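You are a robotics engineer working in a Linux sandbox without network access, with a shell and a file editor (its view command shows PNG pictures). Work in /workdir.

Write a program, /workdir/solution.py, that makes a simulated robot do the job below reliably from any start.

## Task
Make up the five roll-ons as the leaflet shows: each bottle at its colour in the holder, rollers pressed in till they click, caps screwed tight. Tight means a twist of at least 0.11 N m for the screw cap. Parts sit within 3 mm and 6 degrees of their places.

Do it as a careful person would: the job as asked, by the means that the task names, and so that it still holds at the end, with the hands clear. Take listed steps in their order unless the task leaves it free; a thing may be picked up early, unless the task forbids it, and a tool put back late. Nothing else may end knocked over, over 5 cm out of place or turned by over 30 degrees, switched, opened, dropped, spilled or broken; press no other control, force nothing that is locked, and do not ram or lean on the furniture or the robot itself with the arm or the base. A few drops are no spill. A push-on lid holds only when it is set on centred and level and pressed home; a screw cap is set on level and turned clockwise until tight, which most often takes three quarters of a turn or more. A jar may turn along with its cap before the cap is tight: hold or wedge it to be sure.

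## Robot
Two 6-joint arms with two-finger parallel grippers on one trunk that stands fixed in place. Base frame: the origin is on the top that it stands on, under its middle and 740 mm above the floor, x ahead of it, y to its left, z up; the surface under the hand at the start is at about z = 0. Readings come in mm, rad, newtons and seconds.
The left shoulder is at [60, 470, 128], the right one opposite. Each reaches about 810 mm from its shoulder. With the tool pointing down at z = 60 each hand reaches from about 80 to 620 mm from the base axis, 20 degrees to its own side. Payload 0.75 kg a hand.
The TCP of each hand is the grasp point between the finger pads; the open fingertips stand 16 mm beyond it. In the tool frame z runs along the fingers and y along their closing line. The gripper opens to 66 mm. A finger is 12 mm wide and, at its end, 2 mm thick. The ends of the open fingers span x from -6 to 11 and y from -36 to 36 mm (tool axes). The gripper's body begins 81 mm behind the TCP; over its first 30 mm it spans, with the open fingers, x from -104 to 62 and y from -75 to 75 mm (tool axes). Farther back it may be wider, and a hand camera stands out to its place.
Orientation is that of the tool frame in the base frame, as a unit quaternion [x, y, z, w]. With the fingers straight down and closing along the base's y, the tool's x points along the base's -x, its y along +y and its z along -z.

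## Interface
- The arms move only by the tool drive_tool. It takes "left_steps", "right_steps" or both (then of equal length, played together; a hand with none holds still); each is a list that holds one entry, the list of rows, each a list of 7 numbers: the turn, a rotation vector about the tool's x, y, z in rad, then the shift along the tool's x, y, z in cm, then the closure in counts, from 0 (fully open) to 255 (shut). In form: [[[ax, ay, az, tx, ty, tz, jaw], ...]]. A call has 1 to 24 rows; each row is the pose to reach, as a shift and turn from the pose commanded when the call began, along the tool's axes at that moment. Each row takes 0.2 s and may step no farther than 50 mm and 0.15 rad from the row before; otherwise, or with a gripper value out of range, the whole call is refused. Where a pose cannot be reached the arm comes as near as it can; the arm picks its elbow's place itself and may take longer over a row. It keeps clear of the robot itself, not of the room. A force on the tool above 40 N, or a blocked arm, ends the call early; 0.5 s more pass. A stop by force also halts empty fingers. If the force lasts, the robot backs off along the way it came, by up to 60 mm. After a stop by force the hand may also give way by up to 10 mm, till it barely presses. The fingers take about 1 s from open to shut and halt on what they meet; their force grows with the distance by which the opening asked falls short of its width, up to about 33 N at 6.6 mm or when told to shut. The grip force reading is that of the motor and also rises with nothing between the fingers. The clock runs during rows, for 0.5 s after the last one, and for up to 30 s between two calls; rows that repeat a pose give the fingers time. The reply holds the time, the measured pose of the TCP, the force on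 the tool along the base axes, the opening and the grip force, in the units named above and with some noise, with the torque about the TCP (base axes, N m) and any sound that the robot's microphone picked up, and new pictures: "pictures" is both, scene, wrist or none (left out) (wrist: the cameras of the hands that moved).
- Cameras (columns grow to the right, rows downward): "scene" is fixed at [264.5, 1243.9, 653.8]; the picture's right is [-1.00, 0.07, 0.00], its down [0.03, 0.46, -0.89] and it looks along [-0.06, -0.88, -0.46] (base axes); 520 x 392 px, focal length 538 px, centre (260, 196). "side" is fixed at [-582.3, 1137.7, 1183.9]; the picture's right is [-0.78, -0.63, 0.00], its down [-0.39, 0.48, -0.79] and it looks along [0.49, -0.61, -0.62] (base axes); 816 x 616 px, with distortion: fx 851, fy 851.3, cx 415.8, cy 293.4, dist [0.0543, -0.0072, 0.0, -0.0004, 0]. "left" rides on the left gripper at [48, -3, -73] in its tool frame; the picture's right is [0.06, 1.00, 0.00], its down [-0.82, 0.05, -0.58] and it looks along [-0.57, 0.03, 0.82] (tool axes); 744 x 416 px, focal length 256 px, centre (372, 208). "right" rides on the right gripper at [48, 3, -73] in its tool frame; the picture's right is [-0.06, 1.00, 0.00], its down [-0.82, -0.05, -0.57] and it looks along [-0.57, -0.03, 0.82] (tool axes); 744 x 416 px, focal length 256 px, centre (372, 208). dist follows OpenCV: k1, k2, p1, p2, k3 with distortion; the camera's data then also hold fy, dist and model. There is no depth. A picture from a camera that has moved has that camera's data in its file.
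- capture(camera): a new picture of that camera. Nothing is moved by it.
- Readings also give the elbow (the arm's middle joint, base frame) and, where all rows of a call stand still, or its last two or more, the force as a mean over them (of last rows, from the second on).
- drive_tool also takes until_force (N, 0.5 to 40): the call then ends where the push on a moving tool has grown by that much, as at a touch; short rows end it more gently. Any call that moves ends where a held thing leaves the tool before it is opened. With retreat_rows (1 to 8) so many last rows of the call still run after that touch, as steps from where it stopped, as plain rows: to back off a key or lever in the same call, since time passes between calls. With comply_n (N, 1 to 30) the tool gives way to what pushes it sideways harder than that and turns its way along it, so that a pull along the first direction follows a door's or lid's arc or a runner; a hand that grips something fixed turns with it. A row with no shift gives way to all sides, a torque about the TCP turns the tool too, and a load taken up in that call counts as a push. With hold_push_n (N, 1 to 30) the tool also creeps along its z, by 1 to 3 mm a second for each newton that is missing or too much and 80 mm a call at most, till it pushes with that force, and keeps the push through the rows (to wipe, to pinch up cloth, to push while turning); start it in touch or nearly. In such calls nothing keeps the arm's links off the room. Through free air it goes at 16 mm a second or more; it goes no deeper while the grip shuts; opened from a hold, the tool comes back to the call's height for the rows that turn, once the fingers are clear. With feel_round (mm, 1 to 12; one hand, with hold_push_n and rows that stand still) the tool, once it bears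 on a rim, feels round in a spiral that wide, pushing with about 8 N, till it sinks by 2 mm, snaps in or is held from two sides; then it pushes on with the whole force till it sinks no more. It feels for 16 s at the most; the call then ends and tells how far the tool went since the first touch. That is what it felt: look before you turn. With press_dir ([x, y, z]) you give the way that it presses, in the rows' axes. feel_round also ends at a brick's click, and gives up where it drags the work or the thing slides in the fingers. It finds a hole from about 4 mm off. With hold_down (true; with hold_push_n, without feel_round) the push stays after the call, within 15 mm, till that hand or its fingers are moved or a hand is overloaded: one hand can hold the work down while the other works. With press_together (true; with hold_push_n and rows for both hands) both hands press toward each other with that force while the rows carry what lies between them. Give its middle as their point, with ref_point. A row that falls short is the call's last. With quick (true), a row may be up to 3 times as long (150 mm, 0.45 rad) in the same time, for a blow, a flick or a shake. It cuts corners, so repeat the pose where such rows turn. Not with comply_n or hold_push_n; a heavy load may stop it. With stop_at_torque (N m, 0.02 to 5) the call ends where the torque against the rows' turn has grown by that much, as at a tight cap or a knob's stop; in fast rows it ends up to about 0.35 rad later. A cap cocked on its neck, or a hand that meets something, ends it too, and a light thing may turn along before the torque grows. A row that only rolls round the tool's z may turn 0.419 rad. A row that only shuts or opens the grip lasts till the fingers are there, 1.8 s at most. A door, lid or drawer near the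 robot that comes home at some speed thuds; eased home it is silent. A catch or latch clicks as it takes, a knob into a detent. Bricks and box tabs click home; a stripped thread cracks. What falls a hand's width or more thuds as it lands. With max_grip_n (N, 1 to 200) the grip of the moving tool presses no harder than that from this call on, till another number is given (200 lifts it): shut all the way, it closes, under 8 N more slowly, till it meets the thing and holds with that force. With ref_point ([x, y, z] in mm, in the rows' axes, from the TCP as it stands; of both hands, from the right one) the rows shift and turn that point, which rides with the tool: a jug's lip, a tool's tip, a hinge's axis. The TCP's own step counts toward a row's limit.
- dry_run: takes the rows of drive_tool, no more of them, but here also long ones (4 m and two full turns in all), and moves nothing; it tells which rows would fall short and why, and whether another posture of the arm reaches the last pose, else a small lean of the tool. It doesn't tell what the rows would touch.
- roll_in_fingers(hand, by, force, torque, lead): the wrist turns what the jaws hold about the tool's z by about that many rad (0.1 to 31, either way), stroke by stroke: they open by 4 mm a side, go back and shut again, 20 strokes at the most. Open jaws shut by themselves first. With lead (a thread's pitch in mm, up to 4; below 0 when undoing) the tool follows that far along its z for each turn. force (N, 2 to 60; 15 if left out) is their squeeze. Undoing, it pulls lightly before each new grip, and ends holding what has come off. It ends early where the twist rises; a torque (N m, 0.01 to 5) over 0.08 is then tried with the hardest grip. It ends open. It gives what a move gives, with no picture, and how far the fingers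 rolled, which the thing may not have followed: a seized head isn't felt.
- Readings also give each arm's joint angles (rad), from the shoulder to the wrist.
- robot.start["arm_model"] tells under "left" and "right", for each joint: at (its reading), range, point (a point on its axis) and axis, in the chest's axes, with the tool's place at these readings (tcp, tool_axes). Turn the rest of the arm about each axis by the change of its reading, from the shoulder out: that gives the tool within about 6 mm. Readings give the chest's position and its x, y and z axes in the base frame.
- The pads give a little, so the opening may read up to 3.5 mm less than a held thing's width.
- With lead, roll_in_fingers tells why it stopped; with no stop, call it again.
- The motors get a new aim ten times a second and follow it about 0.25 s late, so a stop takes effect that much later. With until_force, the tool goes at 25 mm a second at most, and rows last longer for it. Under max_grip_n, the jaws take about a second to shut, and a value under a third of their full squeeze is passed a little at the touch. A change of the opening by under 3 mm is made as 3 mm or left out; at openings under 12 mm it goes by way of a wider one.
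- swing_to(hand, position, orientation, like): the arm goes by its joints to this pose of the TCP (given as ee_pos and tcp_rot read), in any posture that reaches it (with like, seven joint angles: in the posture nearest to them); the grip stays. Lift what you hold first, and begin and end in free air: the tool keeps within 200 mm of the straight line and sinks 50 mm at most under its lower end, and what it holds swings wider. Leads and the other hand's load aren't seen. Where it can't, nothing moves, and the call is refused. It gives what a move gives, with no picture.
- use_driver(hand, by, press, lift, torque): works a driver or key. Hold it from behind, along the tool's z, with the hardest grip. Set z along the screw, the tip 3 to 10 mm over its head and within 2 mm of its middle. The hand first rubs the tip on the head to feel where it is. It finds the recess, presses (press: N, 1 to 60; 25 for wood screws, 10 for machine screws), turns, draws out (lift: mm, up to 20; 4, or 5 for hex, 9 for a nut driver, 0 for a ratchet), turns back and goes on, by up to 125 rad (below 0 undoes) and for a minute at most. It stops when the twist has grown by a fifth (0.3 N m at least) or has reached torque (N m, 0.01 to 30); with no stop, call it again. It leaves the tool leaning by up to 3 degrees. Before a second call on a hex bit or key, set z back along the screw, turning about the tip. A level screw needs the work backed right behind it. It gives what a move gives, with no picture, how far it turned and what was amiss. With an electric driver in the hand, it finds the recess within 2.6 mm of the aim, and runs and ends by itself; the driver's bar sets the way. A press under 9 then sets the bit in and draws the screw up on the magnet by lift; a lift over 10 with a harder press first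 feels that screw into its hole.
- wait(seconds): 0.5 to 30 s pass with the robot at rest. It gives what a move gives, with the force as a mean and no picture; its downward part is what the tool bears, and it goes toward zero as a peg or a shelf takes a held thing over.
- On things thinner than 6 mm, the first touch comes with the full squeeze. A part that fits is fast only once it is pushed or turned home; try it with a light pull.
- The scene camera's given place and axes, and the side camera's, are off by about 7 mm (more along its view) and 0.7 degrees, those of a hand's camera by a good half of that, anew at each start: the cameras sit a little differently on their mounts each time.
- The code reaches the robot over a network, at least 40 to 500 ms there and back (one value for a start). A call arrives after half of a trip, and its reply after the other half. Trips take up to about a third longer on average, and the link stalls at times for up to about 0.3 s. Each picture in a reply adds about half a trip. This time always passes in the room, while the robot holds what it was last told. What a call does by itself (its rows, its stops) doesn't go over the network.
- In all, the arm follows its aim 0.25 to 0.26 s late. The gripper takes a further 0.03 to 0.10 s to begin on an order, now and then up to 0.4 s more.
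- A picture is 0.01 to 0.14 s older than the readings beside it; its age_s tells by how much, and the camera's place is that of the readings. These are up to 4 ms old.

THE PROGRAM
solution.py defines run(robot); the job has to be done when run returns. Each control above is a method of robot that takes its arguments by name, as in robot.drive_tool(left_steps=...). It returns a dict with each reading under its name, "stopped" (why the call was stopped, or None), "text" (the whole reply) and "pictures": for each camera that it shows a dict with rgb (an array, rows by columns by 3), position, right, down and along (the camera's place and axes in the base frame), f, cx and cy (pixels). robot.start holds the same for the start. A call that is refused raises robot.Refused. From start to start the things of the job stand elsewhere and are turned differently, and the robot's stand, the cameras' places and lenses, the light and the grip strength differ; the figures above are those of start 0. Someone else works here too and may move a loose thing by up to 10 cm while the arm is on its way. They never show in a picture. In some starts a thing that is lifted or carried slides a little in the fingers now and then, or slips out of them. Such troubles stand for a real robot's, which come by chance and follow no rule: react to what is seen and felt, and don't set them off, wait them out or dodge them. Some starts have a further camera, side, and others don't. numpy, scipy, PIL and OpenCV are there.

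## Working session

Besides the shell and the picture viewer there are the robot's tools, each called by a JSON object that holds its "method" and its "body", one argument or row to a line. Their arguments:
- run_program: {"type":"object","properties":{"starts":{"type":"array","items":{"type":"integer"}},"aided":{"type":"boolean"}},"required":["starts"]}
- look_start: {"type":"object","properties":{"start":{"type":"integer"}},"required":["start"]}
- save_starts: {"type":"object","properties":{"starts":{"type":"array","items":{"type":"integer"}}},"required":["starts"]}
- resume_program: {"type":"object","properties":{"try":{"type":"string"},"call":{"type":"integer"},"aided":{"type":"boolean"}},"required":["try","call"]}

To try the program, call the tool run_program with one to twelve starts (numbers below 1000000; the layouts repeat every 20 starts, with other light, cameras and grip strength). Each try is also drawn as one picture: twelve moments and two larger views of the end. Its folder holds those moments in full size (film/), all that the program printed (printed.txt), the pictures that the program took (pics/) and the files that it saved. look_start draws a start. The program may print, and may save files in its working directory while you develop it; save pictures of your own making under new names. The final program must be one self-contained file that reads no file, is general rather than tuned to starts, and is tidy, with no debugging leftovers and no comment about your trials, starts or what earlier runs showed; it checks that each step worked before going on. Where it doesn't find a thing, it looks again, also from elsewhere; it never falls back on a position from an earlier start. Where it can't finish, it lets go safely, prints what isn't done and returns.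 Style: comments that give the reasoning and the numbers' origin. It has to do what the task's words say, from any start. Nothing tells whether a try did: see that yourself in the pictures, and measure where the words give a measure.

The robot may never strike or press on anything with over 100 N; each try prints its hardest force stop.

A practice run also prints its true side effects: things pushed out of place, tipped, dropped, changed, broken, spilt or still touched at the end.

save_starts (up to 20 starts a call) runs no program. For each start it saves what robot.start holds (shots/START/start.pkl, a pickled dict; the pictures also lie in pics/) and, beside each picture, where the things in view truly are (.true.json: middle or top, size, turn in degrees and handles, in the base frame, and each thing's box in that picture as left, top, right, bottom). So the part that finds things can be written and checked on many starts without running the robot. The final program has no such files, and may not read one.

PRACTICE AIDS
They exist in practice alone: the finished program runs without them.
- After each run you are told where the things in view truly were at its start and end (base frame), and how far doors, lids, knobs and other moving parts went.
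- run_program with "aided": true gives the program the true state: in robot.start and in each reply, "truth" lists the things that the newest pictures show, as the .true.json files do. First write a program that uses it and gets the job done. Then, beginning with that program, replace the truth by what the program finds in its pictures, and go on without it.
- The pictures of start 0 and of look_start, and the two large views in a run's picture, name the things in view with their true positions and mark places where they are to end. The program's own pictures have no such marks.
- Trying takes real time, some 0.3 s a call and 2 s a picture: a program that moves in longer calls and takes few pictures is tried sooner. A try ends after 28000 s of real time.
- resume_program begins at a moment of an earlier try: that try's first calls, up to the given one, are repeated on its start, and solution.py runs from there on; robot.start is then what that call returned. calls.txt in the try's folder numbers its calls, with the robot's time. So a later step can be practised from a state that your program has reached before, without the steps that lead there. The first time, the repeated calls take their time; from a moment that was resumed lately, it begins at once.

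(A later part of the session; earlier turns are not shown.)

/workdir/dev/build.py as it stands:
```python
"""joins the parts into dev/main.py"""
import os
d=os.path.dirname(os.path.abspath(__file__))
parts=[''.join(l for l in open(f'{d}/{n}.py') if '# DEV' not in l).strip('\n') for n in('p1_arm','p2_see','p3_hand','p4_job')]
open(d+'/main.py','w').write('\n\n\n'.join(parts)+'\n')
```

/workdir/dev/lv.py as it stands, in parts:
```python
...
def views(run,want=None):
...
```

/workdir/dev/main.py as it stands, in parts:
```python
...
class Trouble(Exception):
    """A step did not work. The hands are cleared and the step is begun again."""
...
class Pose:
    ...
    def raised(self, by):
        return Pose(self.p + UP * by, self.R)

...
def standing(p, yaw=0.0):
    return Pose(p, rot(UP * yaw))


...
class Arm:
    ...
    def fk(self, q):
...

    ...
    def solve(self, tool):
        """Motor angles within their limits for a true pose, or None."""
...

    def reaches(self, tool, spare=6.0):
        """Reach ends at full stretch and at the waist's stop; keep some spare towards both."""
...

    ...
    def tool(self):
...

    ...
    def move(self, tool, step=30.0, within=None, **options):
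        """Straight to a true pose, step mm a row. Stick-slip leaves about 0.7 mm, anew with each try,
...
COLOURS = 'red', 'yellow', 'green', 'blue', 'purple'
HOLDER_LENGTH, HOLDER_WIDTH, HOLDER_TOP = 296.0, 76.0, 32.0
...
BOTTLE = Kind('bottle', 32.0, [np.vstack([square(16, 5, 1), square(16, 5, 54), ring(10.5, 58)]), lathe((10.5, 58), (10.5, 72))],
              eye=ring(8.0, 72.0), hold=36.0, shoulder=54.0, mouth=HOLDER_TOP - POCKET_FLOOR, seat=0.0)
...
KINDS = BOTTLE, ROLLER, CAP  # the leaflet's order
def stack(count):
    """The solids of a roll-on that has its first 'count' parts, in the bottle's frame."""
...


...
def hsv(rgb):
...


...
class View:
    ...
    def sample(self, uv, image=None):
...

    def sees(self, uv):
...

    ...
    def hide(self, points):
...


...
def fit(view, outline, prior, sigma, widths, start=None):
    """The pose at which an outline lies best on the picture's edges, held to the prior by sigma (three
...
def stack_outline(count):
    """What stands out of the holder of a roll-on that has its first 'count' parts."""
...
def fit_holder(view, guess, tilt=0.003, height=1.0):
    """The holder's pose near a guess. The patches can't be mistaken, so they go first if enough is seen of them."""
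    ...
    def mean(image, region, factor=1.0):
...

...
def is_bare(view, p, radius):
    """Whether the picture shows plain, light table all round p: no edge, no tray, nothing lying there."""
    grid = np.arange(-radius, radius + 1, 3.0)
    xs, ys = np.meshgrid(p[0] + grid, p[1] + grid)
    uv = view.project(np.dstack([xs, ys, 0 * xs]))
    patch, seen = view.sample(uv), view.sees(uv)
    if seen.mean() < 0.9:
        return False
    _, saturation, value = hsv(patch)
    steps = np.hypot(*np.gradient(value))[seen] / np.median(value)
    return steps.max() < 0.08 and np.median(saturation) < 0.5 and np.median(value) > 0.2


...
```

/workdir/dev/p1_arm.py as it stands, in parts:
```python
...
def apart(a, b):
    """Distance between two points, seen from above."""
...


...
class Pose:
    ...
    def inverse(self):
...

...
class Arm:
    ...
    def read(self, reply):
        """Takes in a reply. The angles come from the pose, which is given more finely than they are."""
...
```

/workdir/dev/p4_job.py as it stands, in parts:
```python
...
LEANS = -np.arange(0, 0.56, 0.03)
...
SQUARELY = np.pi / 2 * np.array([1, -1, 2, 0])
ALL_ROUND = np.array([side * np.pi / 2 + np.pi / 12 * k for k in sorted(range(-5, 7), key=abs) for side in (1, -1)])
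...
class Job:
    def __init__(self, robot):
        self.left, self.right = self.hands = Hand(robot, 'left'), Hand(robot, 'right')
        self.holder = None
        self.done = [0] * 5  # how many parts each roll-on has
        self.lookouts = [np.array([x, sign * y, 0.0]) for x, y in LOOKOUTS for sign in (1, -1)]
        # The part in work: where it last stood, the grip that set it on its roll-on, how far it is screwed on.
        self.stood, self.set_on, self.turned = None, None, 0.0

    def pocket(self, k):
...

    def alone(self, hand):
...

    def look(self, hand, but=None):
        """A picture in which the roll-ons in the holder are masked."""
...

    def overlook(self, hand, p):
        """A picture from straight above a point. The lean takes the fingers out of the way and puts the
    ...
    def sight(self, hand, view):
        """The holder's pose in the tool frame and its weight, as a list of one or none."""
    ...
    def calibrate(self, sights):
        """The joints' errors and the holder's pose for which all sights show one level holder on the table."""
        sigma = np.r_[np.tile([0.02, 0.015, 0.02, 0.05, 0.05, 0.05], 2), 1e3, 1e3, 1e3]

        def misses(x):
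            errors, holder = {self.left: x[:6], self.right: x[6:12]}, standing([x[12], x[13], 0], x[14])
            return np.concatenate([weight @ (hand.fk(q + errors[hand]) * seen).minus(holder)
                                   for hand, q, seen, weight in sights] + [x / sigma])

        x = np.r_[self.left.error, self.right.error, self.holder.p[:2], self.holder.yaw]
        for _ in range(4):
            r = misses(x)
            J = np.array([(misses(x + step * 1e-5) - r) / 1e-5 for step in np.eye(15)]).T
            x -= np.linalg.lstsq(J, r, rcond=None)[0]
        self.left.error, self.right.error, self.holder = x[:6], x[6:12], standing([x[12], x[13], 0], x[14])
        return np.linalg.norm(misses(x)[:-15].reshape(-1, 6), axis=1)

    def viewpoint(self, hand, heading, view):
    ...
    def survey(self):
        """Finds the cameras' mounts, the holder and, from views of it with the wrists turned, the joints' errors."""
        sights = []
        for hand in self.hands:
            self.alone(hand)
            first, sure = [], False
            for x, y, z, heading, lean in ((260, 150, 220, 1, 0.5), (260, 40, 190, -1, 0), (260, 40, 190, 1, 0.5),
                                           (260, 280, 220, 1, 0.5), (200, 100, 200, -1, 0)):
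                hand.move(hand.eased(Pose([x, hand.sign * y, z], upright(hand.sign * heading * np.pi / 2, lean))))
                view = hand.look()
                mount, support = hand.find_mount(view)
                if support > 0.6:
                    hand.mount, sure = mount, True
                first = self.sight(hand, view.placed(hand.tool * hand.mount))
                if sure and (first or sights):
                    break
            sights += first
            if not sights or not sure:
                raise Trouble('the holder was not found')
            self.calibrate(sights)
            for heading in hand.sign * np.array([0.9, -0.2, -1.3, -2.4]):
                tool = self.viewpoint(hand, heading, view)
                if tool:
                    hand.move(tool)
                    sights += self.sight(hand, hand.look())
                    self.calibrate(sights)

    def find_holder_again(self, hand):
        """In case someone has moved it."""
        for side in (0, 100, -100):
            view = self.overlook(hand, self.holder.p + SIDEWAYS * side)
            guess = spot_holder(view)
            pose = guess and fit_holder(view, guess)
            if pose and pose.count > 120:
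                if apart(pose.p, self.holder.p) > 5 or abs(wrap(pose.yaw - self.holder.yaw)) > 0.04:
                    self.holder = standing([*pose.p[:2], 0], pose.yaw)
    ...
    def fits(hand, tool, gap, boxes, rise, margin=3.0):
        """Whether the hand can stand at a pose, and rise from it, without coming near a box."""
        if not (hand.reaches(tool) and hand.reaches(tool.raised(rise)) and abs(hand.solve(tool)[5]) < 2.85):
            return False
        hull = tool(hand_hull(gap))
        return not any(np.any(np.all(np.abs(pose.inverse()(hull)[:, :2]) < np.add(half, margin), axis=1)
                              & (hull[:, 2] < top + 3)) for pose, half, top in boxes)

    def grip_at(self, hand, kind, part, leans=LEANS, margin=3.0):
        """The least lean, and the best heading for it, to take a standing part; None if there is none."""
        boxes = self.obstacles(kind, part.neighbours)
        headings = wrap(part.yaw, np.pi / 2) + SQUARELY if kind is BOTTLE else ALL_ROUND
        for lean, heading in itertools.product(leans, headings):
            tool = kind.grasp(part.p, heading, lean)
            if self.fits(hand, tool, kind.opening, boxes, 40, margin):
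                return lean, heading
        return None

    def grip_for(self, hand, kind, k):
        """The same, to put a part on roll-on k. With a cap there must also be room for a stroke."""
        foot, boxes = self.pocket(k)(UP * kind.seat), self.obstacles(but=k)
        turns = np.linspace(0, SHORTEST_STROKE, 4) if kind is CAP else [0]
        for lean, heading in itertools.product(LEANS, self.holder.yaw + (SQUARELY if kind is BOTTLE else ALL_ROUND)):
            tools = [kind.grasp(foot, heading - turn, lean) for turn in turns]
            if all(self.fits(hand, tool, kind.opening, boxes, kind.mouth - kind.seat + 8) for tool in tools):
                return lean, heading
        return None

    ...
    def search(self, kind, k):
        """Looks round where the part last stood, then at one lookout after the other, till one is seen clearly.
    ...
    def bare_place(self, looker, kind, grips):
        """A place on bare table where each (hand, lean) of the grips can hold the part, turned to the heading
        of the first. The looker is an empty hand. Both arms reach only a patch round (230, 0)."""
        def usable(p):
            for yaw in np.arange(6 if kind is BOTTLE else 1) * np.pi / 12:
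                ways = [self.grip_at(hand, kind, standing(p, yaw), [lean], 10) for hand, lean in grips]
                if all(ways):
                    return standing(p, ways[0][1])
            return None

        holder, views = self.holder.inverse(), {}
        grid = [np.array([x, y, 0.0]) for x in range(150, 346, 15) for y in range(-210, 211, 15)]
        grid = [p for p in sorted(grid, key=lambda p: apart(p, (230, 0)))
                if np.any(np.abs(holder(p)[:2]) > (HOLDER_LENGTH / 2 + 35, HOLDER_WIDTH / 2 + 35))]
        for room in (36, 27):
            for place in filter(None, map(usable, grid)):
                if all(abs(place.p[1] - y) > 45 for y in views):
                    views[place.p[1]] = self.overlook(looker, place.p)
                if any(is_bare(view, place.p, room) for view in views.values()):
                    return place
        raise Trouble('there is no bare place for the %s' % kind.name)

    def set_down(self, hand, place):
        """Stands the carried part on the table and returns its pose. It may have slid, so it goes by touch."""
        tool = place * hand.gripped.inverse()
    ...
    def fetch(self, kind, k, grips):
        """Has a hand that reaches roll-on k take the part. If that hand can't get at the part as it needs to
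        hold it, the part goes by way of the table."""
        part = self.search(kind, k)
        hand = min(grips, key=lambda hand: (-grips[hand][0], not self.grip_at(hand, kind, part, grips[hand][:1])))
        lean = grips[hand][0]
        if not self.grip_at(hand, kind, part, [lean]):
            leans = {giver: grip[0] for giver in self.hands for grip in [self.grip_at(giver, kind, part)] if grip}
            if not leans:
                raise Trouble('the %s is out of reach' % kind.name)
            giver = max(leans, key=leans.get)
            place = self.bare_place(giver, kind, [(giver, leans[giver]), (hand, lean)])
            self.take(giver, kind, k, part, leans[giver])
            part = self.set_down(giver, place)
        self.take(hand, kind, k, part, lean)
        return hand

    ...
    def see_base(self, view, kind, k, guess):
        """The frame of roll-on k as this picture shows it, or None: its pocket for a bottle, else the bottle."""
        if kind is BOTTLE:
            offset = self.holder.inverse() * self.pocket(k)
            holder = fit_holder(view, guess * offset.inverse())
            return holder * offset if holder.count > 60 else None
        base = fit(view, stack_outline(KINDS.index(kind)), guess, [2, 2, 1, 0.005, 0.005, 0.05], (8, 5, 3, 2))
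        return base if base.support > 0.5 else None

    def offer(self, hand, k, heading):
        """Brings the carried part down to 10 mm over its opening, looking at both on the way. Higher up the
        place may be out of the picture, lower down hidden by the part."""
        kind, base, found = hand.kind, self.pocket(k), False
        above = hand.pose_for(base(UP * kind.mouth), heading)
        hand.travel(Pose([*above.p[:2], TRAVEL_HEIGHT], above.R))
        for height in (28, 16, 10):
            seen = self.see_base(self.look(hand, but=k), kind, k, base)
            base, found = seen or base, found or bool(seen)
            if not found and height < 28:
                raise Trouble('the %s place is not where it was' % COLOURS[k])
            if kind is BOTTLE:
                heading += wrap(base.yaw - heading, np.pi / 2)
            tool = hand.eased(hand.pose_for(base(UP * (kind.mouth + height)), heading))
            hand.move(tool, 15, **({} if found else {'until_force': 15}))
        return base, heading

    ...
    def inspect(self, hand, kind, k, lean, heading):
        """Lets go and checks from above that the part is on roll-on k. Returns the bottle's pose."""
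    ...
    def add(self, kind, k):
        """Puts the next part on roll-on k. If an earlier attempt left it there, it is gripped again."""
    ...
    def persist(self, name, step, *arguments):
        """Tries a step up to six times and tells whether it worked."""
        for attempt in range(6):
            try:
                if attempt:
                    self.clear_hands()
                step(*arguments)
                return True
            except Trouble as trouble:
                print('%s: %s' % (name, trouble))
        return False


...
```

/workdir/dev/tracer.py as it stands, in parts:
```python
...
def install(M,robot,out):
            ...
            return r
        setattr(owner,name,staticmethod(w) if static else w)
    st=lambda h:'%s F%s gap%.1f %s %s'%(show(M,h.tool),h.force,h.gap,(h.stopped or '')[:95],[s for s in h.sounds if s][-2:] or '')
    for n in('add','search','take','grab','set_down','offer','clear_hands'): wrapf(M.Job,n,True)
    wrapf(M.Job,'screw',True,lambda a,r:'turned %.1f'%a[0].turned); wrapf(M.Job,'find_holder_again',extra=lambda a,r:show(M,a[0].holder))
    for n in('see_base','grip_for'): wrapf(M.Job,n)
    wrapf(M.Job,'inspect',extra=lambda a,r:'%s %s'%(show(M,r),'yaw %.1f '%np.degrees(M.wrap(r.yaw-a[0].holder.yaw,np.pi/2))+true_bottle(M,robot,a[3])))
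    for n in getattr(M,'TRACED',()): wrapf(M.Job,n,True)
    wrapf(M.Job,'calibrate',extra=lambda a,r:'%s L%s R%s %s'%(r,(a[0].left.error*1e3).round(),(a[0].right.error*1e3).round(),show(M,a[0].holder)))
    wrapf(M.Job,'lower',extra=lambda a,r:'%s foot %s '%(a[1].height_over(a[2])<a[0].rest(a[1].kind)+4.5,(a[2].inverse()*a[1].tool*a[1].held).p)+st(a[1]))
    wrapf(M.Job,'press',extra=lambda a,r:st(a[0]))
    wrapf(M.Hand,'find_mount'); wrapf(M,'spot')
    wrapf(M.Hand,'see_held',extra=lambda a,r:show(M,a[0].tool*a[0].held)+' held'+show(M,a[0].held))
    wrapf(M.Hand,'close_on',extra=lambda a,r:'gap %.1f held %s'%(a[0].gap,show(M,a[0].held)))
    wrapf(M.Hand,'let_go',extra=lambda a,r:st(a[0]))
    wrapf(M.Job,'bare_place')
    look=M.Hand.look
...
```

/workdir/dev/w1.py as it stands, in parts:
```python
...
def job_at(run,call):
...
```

View /workdir/v1.png

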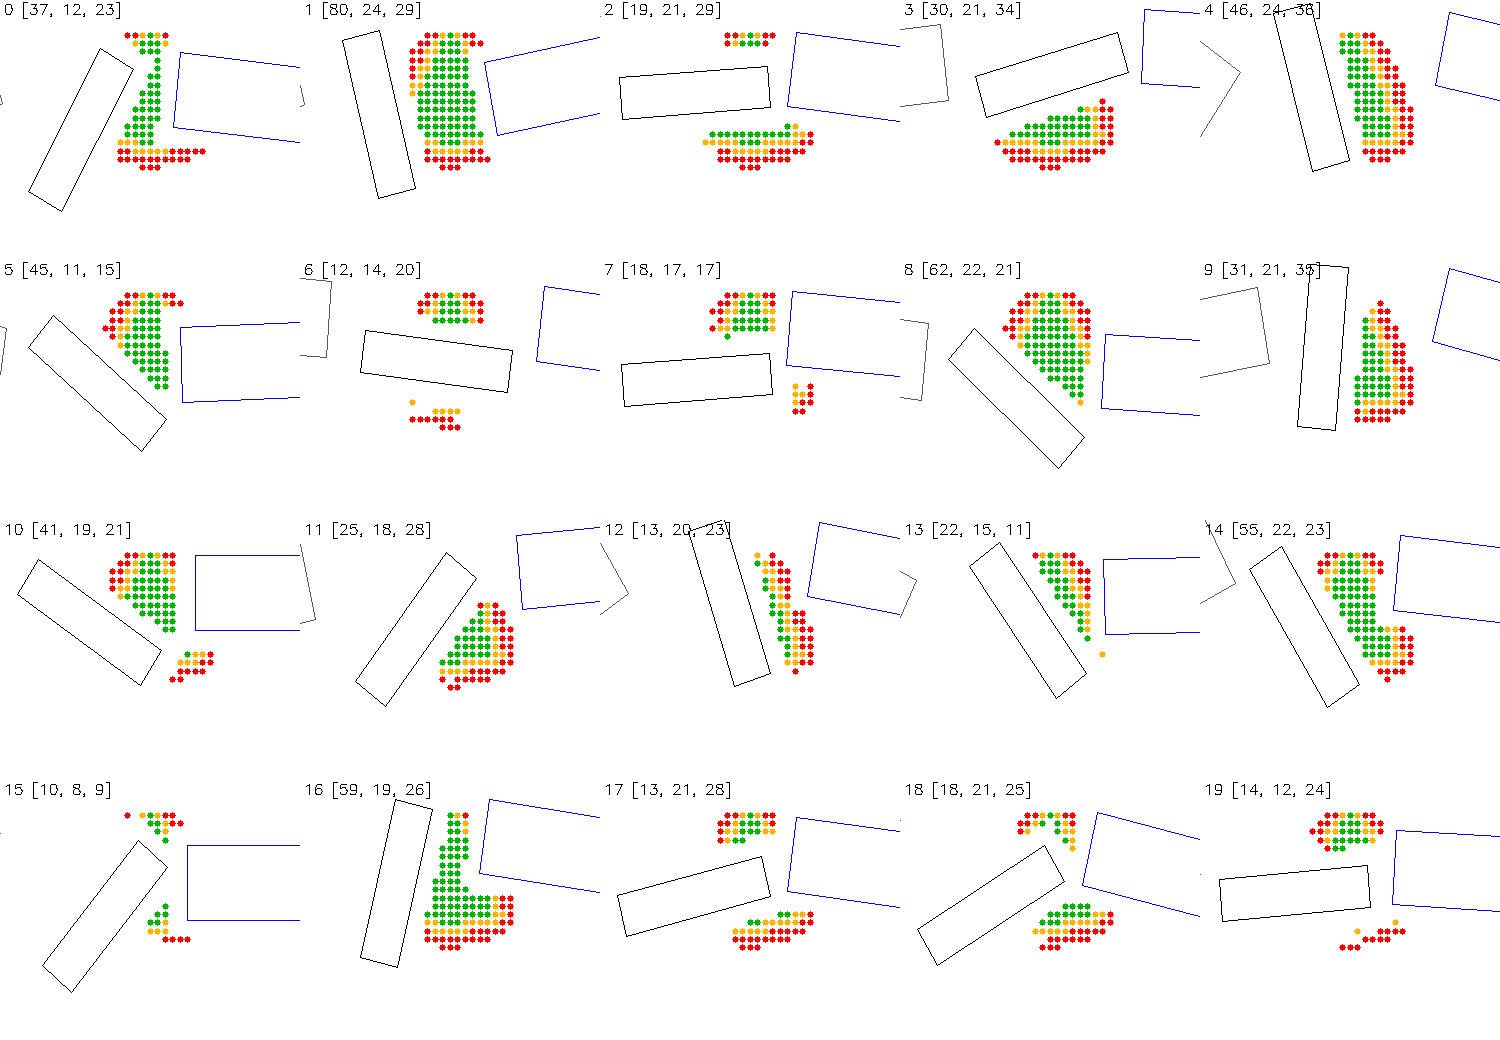

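```bash
cd /workdir/dev && cat > z2.py <<'EOF'
from w1 import *
import sys,re,os
res=[]
for d in sorted(glob.glob('/workdir/runs/03[12]*')):
    run=os.path.basename(d)
    L=open(d+'/trace.txt').read().split('\n')
    ins=[(int(l[:4]),int(re.search(r'bottle,(\d)',l)[1])) for l in L if 'inspect(' in l and ',bottle,' in l and '->' in l]
    if not ins: continue
    V=views(run,{n for n,k in ins}); s=''
    for n,k in ins:
        j=job_at(run,n-1); v=V[n]
        for kk,c in enumerate(j.done):
            for solid in stack(c) if kk!=k else (): v.hide(j.pocket(kk)(np.maximum(solid,[-np.inf,-np.inf,BOTTLE.mouth])))
        base=fit(v,stack_outline(1),j.pocket(k),[2,2,1,0.005,0.005,0.08],(8,5,3,2))
        for solid in stack(1): v.hide(base(np.maximum(solid,[-np.inf,-np.inf,BOTTLE.mouth])))
        H=fit_holder(v,j.holder); P=H*(j.holder.inverse()*j.pocket(k))
        s+=' | n%3d d%.1f z%.1f'%(H.count,apart(P.p,base.p),base.p[2]-P.p[2])
    print(run[-4:],s)
EOF
python z2.py; grep -c . /dev/null; grep -l "calibrate.* 6\.1" ../runs/03*/trace.txt
```

```text
rt49  | n329 d0.2 z0.7 | n361 d1.3 z-0.5 | n329 d1.4 z-0.9 | n291 d1.2 z-1.0 | n210 d0.9 z-0.9
rt52  | n327 d0.5 z-0.1 | n282 d0.3 z-0.8 | n237 d0.1 z-0.6 | n287 d0.4 z-0.1 | n217 d0.3 z0.2
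rt53  | n331 d0.7 z0.5 | n352 d0.7 z0.2 | n205 d0.6 z-0.7 | n164 d0.9 z0.3 | n130 d0.9 z-0.3
rt58  | n327 d0.4 z-0.2 | n362 d0.9 z-0.1 | n334 d1.1 z0.0 | n297 d0.6 z-0.3 | n217 d0.9 z-0.2
rt59  | n322 d0.4 z-0.4 | n360 d0.7 z0.4 | n328 d0.5 z-0.9 | n294 d0.7 z-0.9 | n221 d0.2 z-0.2
rt61  | n330 d0.8 z-1.1 | n358 d0.7 z-1.0 | n338 d0.6 z-0.8 | n290 d0.9 z-1.2 | n 76 d1.0 z0.7
rt62  | n306 d0.6 z0.4 | n347 d1.0 z0.6 | n321 d0.8 z0.2 | n285 d0.3 z0.4 | n181 d1.0 z0.8
rt63  | n325 d0.8 z-0.5 | n367 d0.7 z0.5 | n341 d0.4 z-0.9 | n278 d0.6 z-1.1 | n203 d0.7 z-0.5
rt64  | n327 d0.7 z-0.5 | n352 d1.0 z0.0 | n325 d0.4 z-1.2 | n287 d0.3 z-0.8 | n212 d0.7 z-0.0
rt65  | n335 d0.5 z-0.8 | n368 d0.5 z-0.6 | n328 d0.4 z-1.1 | n285 d0.3 z-1.1 | n113 d1.2 z0.6
rt68  | n259 d1.1 z0.4 | n139 d0.9 z0.7 | n323 d1.1 z-0.6 | n285 d0.7 z-0.1 | n144 d0.6 z-0.3
rt71  | n320 d0.6 z0.1 | n362 d0.6 z-0.0 | n340 d1.0 z0.1 | n295 d0.7 z0.3 | n226 d0.8 z0.4
t100  | n 64 d0.6 z0.4 | n343 d0.7 z0.1 | n334 d0.5 z-0.5 | n293 d1.1 z-0.4 | n214 d0.7 z-0.5
t106  | n337 d0.5 z-1.1 | n371 d0.7 z0.3 | n335 d0.4 z-1.1 | n303 d1.0 z-0.8 | n217 d0.1 z-0.6
t107  | n316 d0.6 z-0.6 | n339 d0.4 z0.2 | n335 d0.5 z-1.2 | n286 d0.3 z-0.8 | n196 d0.3 z-0.5
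t110  | n344 d0.4 z0.1 | n365 d0.5 z-0.3 | n345 d0.2 z-0.1 | n296 d1.0 z-0.9 | n214 d0.6 z-0.8
t111  | n307 d0.4 z-0.7 | n354 d0.8 z-0.0 | n333 d0.7 z-0.6 | n278 d0.8 z-0.4 | n208 d0.8 z-0.3
t114  | n106 d1.0 z0.9 | n283 d0.6 z-0.5 | n235 d0.5 z-0.5 | n220 d0.4 z-0.5 | n167 d0.6 z-0.5
t115  | n323 d0.5 z0.5 | n354 d0.7 z0.0 | n321 d0.7 z-0.1 | n285 d0.9 z0.2 | n176 d1.0 z0.2
t116  | n327 d1.2 z-2.1 | n354 d1.0 z-1.2 | n329 d1.1 z-0.8 | n292 d0.4 z0.1 | n 84 d1.1 z0.9
t117  | n290 d0.7 z-0.4 | n335 d0.5 z-0.1 | n331 d0.4 z-0.8 | n296 d0.6 z-1.1 | n227 d1.1 z-0.1
t118  | n291 d0.3 z-0.2 | n331 d0.3 z-0.2 | n334 d0.5 z-0.4 | n299 d0.6 z-0.1 | n221 d0.6 z0.4
t119  | n314 d0.4 z-0.7 | n356 d1.1 z0.5 | n331 d0.8 z-1.1 | n297 d0.6 z-0.8 | n211 d0.5 z0.1
0
../runs/031_start49/trace.txt
```

```bash
cd /workdir/dev && cat > z3.py <<'EOF'
import glob,re,collections,numpy as np
C=collections.Counter(); D=collections.defaultdict(list)
for d in sorted(glob.glob('/workdir/runs/03[12]*')):
    seq=None
    for l in open(d+'/trace.txt'):
        if re.search(r' offer\(',l): seq=[]; first=None
        elif 'see_base(' in l and seq is not None:
            kind=re.search(r'see_base\((\w+)',l)[1]; P=re.findall(r'<(\S+) (\S+) (\S+)',l)
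            first=first or P[0]; seq.append(len(P)>1)
            if len(P)>1: D[kind].append(np.hypot(float(P[1][0])-float(first[0]),float(P[1][1])-float(first[1])))
        elif 'offer ->' in l: C[(kind,*seq)]+=1; seq=None
for k in sorted(C): print(k,C[k])
for k in D: print(k,np.sort(D[k])[-8:].round(1))
EOF
python z3.py; grep calibrate ../runs/031_start49/trace.txt | cut -c1-200 | tail -6
```

```text
('bottle', True, True, False) 2
('bottle', True, True, True) 113
('cap', False, True, True) 2
('cap', True, True, False) 4
('cap', True, True, True) 105
('roller', False, True, True) 1
('roller', True, True, True) 119
bottle [1.5 1.5 1.6 1.6 1.8 1.8 2.2 3.4]
roller [2.2 2.2 2.3 2.3 2.4 2.4 3.  3.3]
cap [2.1 2.2 2.2 2.2 2.3 2.3 2.5 2.7]
  10 calibrate() -> [0.7 6.1 0.9 1.4 1.3] L[-5. -6.  3.  1.  3. 74.] R[ 0.  0. -0. -0.  0.  0.] <297.3 56.8 0.0 y-4>
  14 calibrate() -> [0.8 6.1 0.9 1.4 1.3 0.5] L[ 5. -7.  3.  1.  3. 73.] R[ -2.  -3.  -4.  19.  13. -13.] <293.0 54.4 0.0 y-5>
  16 calibrate() -> [0.8 6.1 0.9 1.4 1.3 0.6 0.4] L[ 3. -7.  4.  1.  3. 73.] R[ -4.   0.  -5.  21.  12. -16.] <293.6 54.9 0.0 y-5>
  18 calibrate() -> [0.8 6.1 0.9 1.4 1.3 0.5 0.6 0.7] L[ 3. -7.  4.  1.  3. 72.] R[ -3.   0.  -6.  20.  12. -15.] <293.6 55.0 0.0 y-5>
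  20 calibrate() -> [0.8 6.1 0.9 1.4 1.3 0.6 0.8 0.7 1.1] L[ 2. -7.  4.  1.  3. 72.] R[ -4.   0.  -6.  20.  11. -17.] <293.9 55.1 0.0 y-5>
  22 calibrate() -> [0.9 6.1 1.  1.5 1.5 1.5 0.8 0.8 0.9 3.1] L[ 3. -8.  5.  1.  3. 69.] R[ -2.   0.  -5.  18.  11. -11.] <293.3 55.3 0.0 y-5>
```

```bash
cd /workdir/dev && cp main.py main_032.py && python - <<'EOF'
def sub(fn,a,b):
    s=open(fn).read(); assert s.count(a)==1,(fn,a,s.count(a)); open(fn,'w').write(s.replace(a,b))
J='p4_job.py'
sub(J,'''        self.left.error, self.right.error, self.holder = x[:6], x[6:12], standing([x[12], x[13], 0], x[14])
        return np.linalg.norm(misses(x)[:-15].reshape(-1, 6), axis=1)
''','''        if np.linalg.norm(misses(x)[:-15].reshape(-1, 6), axis=1).max() > 10:  # in standard deviations; 2 is usual
            raise Trouble('the holder was moved while it was measured')
        self.left.error, self.right.error, self.holder = x[:6], x[6:12], standing([x[12], x[13], 0], x[14])
''')
sub(J,'''        sights = []
        for hand in self.hands:
            self.alone(hand)
''','''        sights, self.holder = [], None
        self.left.error = self.right.error = np.zeros(6)
        for hand in self.hands:
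            self.alone(hand)
''')
sub(J,'''                    sights += self.sight(hand, hand.look())
                    self.calibrate(sights)
''','''                    sights += self.sight(hand, hand.look())
                    self.calibrate(sights)
        # A shift of the holder between the two hands' turns would pass for an error of both waists.
        hand, q = sights[0][:2]
        self.alone(hand)
        hand.move(hand.fk(q + hand.error))
        again = self.sight(hand, hand.look())
        if not again:
            raise Trouble('the holder was moved while it was measured')
        self.calibrate(sights + again)
''')
sub(J,'''        if not (hand.reaches(tool) and hand.reaches(tool.raised(rise)) and abs(hand.solve(tool)[5]) < 2.85):
            return False
''','''        if not all(hand.reaches(tool.raised(by), margin + 3) for by in (0, rise)) or abs(hand.solve(tool)[5]) > 2.85:
            return False
''')
sub(J,'''    def grip_at(self, hand, kind, part, leans=LEANS, margin=3.0):''','''    def grip_at(self, hand, kind, part, leans, margin=3.0):''')
sub(J,'''        for lean, heading in itertools.product(LEANS, self.holder.yaw + (SQUARELY if kind is BOTTLE else ALL_ROUND)):''','''        for lean, heading in itertools.product(self.leans, self.holder.yaw + (SQUARELY if kind is BOTTLE else ALL_ROUND)):''')
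sub(J,'''for grip in [self.grip_at(giver, kind, part)] if grip}''','''for grip in [self.grip_at(giver, kind, part, self.leans)] if grip}''')
sub(J,'''        self.holder = None
        self.done''','''        self.holder, self.leans = None, LEANS
        self.done''')
sub(J,'''        """Tries a step up to six times and tells whether it worked."""
        for attempt in range(6):
''','''        """Tries a step up to six times and tells whether it worked. Each attempt prefers a little more lean,
        which adds some 10 mm of reach and shows things from another angle."""
        for attempt in range(6):
            self.leans = np.roll(LEANS, -2 * attempt)
''')
sub(J,'''        def usable(p):
            for yaw in np.arange(6 if kind is BOTTLE else 1) * np.pi / 12:
                ways = [self.grip_at(hand, kind, standing(p, yaw), [lean], 10) for hand, lean in grips]
                if all(ways):
                    return standing(p, ways[0][1])
            return None

        holder, views = self.holder.inverse(), {}
        grid = [np.array([x, y, 0.0]) for x in range(150, 346, 15) for y in range(-210, 211, 15)]
        grid = [p for p in sorted(grid, key=lambda p: apart(p, (230, 0)))
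                if np.any(np.abs(holder(p)[:2]) > (HOLDER_LENGTH / 2 + 35, HOLDER_WIDTH / 2 + 35))]
        for room in (36, 27):
            for place in filter(None, map(usable, grid)):
                if all(abs(place.p[1] - y) > 45 for y in views):
                    views[place.p[1]] = self.overlook(looker, place.p)
                if any(is_bare(view, place.p, room) for view in views.values()):
                    return place
''','''        holder, views = self.holder.inverse(), {}
        grid = [np.array([x, y, 0.0]) for x in range(150, 361, 15) for y in range(-210, 211, 15)]
        grid = [p for p in sorted(grid, key=lambda p: apart(p, (230, 0)))
                if np.any(np.abs(holder(p)[:2]) > (HOLDER_LENGTH / 2 + 35, HOLDER_WIDTH / 2 + 35))]
        yaws = np.arange(6 if kind is BOTTLE else 1) * np.pi / 12
        for (room, margin), p, yaw in itertools.product(((38, 10), (29, 10), (29, 5)), grid, yaws):
            ways = [self.grip_at(hand, kind, standing(p, yaw), [lean], margin) for hand, lean in grips]
            if not all(ways):
                continue
            if all(abs(p[1] - y) > 45 for y in views):
                views[p[1]] = self.overlook(looker, p)
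            if any(is_bare(view, p, room) for view in views.values()):
                return standing(p, ways[0][1])
''')
sub(J,'''            holder = fit_holder(view, guess * offset.inverse())
            return holder * offset if holder.count > 60 else None
        base = fit(view, stack_outline(KINDS.index(kind)), guess, [2, 2, 1, 0.005, 0.005, 0.05], (8, 5, 3, 2))
        return base if base.support > 0.5 else None
''','''            holder = fit_holder(view, guess * offset.inverse())
            base, clear = holder * offset, holder.count > 60
        else:
            base = fit(view, stack_outline(KINDS.index(kind)), guess, [2, 2, 1, 0.005, 0.005, 0.05], (8, 5, 3, 2))
            clear = base.support > 0.5
        return base if clear and apart(base.p, self.pocket(k).p) < 8 else None  # the calibration is good to 4 mm
''')
sub(J,'''        """Brings the carried part down to 10 mm over its opening, looking at both on the way. Higher up the
        place may be out of the picture, lower down hidden by the part."""
        kind, base, found = hand.kind, self.pocket(k), False
''','''        """Brings the carried part down to 10 mm over its opening, looking at both three times on the way. The
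        second look must show the place; higher up it may be out of the picture, lower down hidden by the part."""
        kind, base = hand.kind, self.pocket(k)
''')
sub(J,'''            base, found = seen or base, found or bool(seen)
            if not found and height < 28:
                raise Trouble('the %s place is not where it was' % COLOURS[k])
''','''            if not seen and height == 16:
                raise Trouble('the %s place is not where it was' % COLOURS[k])
            base = seen or base
''')
sub(J,"**({} if found else {'until_force': 15})","**({} if seen else {'until_force': 15})")
sub('p2_see.py','''    patch, seen = view.sample(uv), view.sees(uv)
    if seen.mean() < 0.9:
        return False
    _, saturation, value = hsv(patch)
    steps = np.hypot(*np.gradient(value))[seen] / np.median(value)
    return steps.max() < 0.08 and np.median(saturation) < 0.5 and np.median(value) > 0.2
''','''    disc, seen = np.hypot(xs - p[0], ys - p[1]) <= radius, view.sees(uv)
    if seen[disc].mean() < 0.9:
        return False
    _, saturation, value = hsv(view.sample(uv))
    steps = np.hypot(*np.gradient(value))[seen & disc] / np.median(value)
    return steps.max() < 0.08 and np.median(saturation) < 0.5 and np.median(value) > 0.2
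''')
sub('tracer.py',"extra=lambda a,r:'%s L%s R%s %s'%(r,","extra=lambda a,r:'%s L%s R%s %s'%(len(a[1]),")
EOF
python build.py; cat > z4.py <<'EOF'
"""bare_place choices replayed on the logged pictures"""
from w1 import *
import sys,re,os,time
for d in sorted(glob.glob('/workdir/runs/032*')):
    run=os.path.basename(d); L=open(d+'/trace.txt').read().split('\n'); s=''; seenk=set()
    for l in L:
        m=re.match(r' *(\d+) +bare_place\((\w),(\w+)\) -> <(\S+) (\S+)',l)
        if not m or m[3] in seenk: continue
        seenk.add(m[3]); n=int(m[1]); V=views(run,set(range(n-12,n+1))); j=job_at(run,n); kind={x.name:x for x in KINDS}[m[3]]
        v=V[max(V)]
        for kk,c in enumerate(j.done):
            for solid in stack(c): v.hide(j.pocket(kk)(np.maximum(solid,[-np.inf,-np.inf,BOTTLE.mouth])))
        asked=[]; j.overlook=lambda h,p:(asked.append(int(p[1])),v)[1]; t=time.time()
        try: r=j.bare_place(j.right,kind,[(j.right,0),(j.left,0)]).p[:2]
        except Trouble: r=None
        s+=' | %s was %s,%s now %s %s %.1fs'%(m[3],m[4],m[5],r,asked,time.time()-t)
    print(run[-3:],s)
EOF
python z4.py
```

```text
100  | roller was 225.0,0.0 now [225.   0.] [0] 0.0s | cap was 225.0,0.0 now [225.   0.] [0] 0.0s
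102  | bottle was 150.0,0.0 now [345.   0.] [0] 0.2s
106  | bottle was 195.0,75.0 now [345.  15.] [0] 1.2s | roller was 345.0,0.0 now [345.   0.] [0] 0.1s | cap was 345.0,-15.0 now [345.   0.] [0] 0.2s
107  | roller was 330.0,-30.0 now [360.   0.] [0] 0.2s | cap was 345.0,0.0 now [345. -15.] [0] 0.2s
110  | roller was 285.0,-30.0 now [285. -15.] [-30] 0.0s | cap was 285.0,-30.0 now [285. -15.] [-30] 0.0s
111  | roller was 210.0,-30.0 now [210. -15.] [-15] 0.0s | cap was 210.0,-15.0 now [225. -15.] [-15] 0.0s
114  | roller was 240.0,-30.0 now [255. -15.] [-15] 0.0s | cap was 240.0,-30.0 now [255. -15.] [-15] 0.0s
115  | roller was 225.0,-45.0 now [240. -45.] [-45] 0.7s | cap was 225.0,-45.0 now [240. -45.] [-45] 0.8s
116  | roller was 225.0,0.0 now [225.   0.] [0] 0.0s | cap was 225.0,0.0 now [225.   0.] [0] 0.0s
117  | roller was 195.0,0.0 now [195.   0.] [0] 0.0s | cap was 195.0,0.0 now [195.   0.] [0] 0.0s
118  | roller was 210.0,-30.0 now [210. -15.] [-15] 0.0s | cap was 210.0,-30.0 now [210. -15.] [-15] 0.0s
119  | roller was 345.0,0.0 now [345.   0.] [0] 0.2s | cap was 345.0,0.0 now [345.   0.] [0] 0.2s
```

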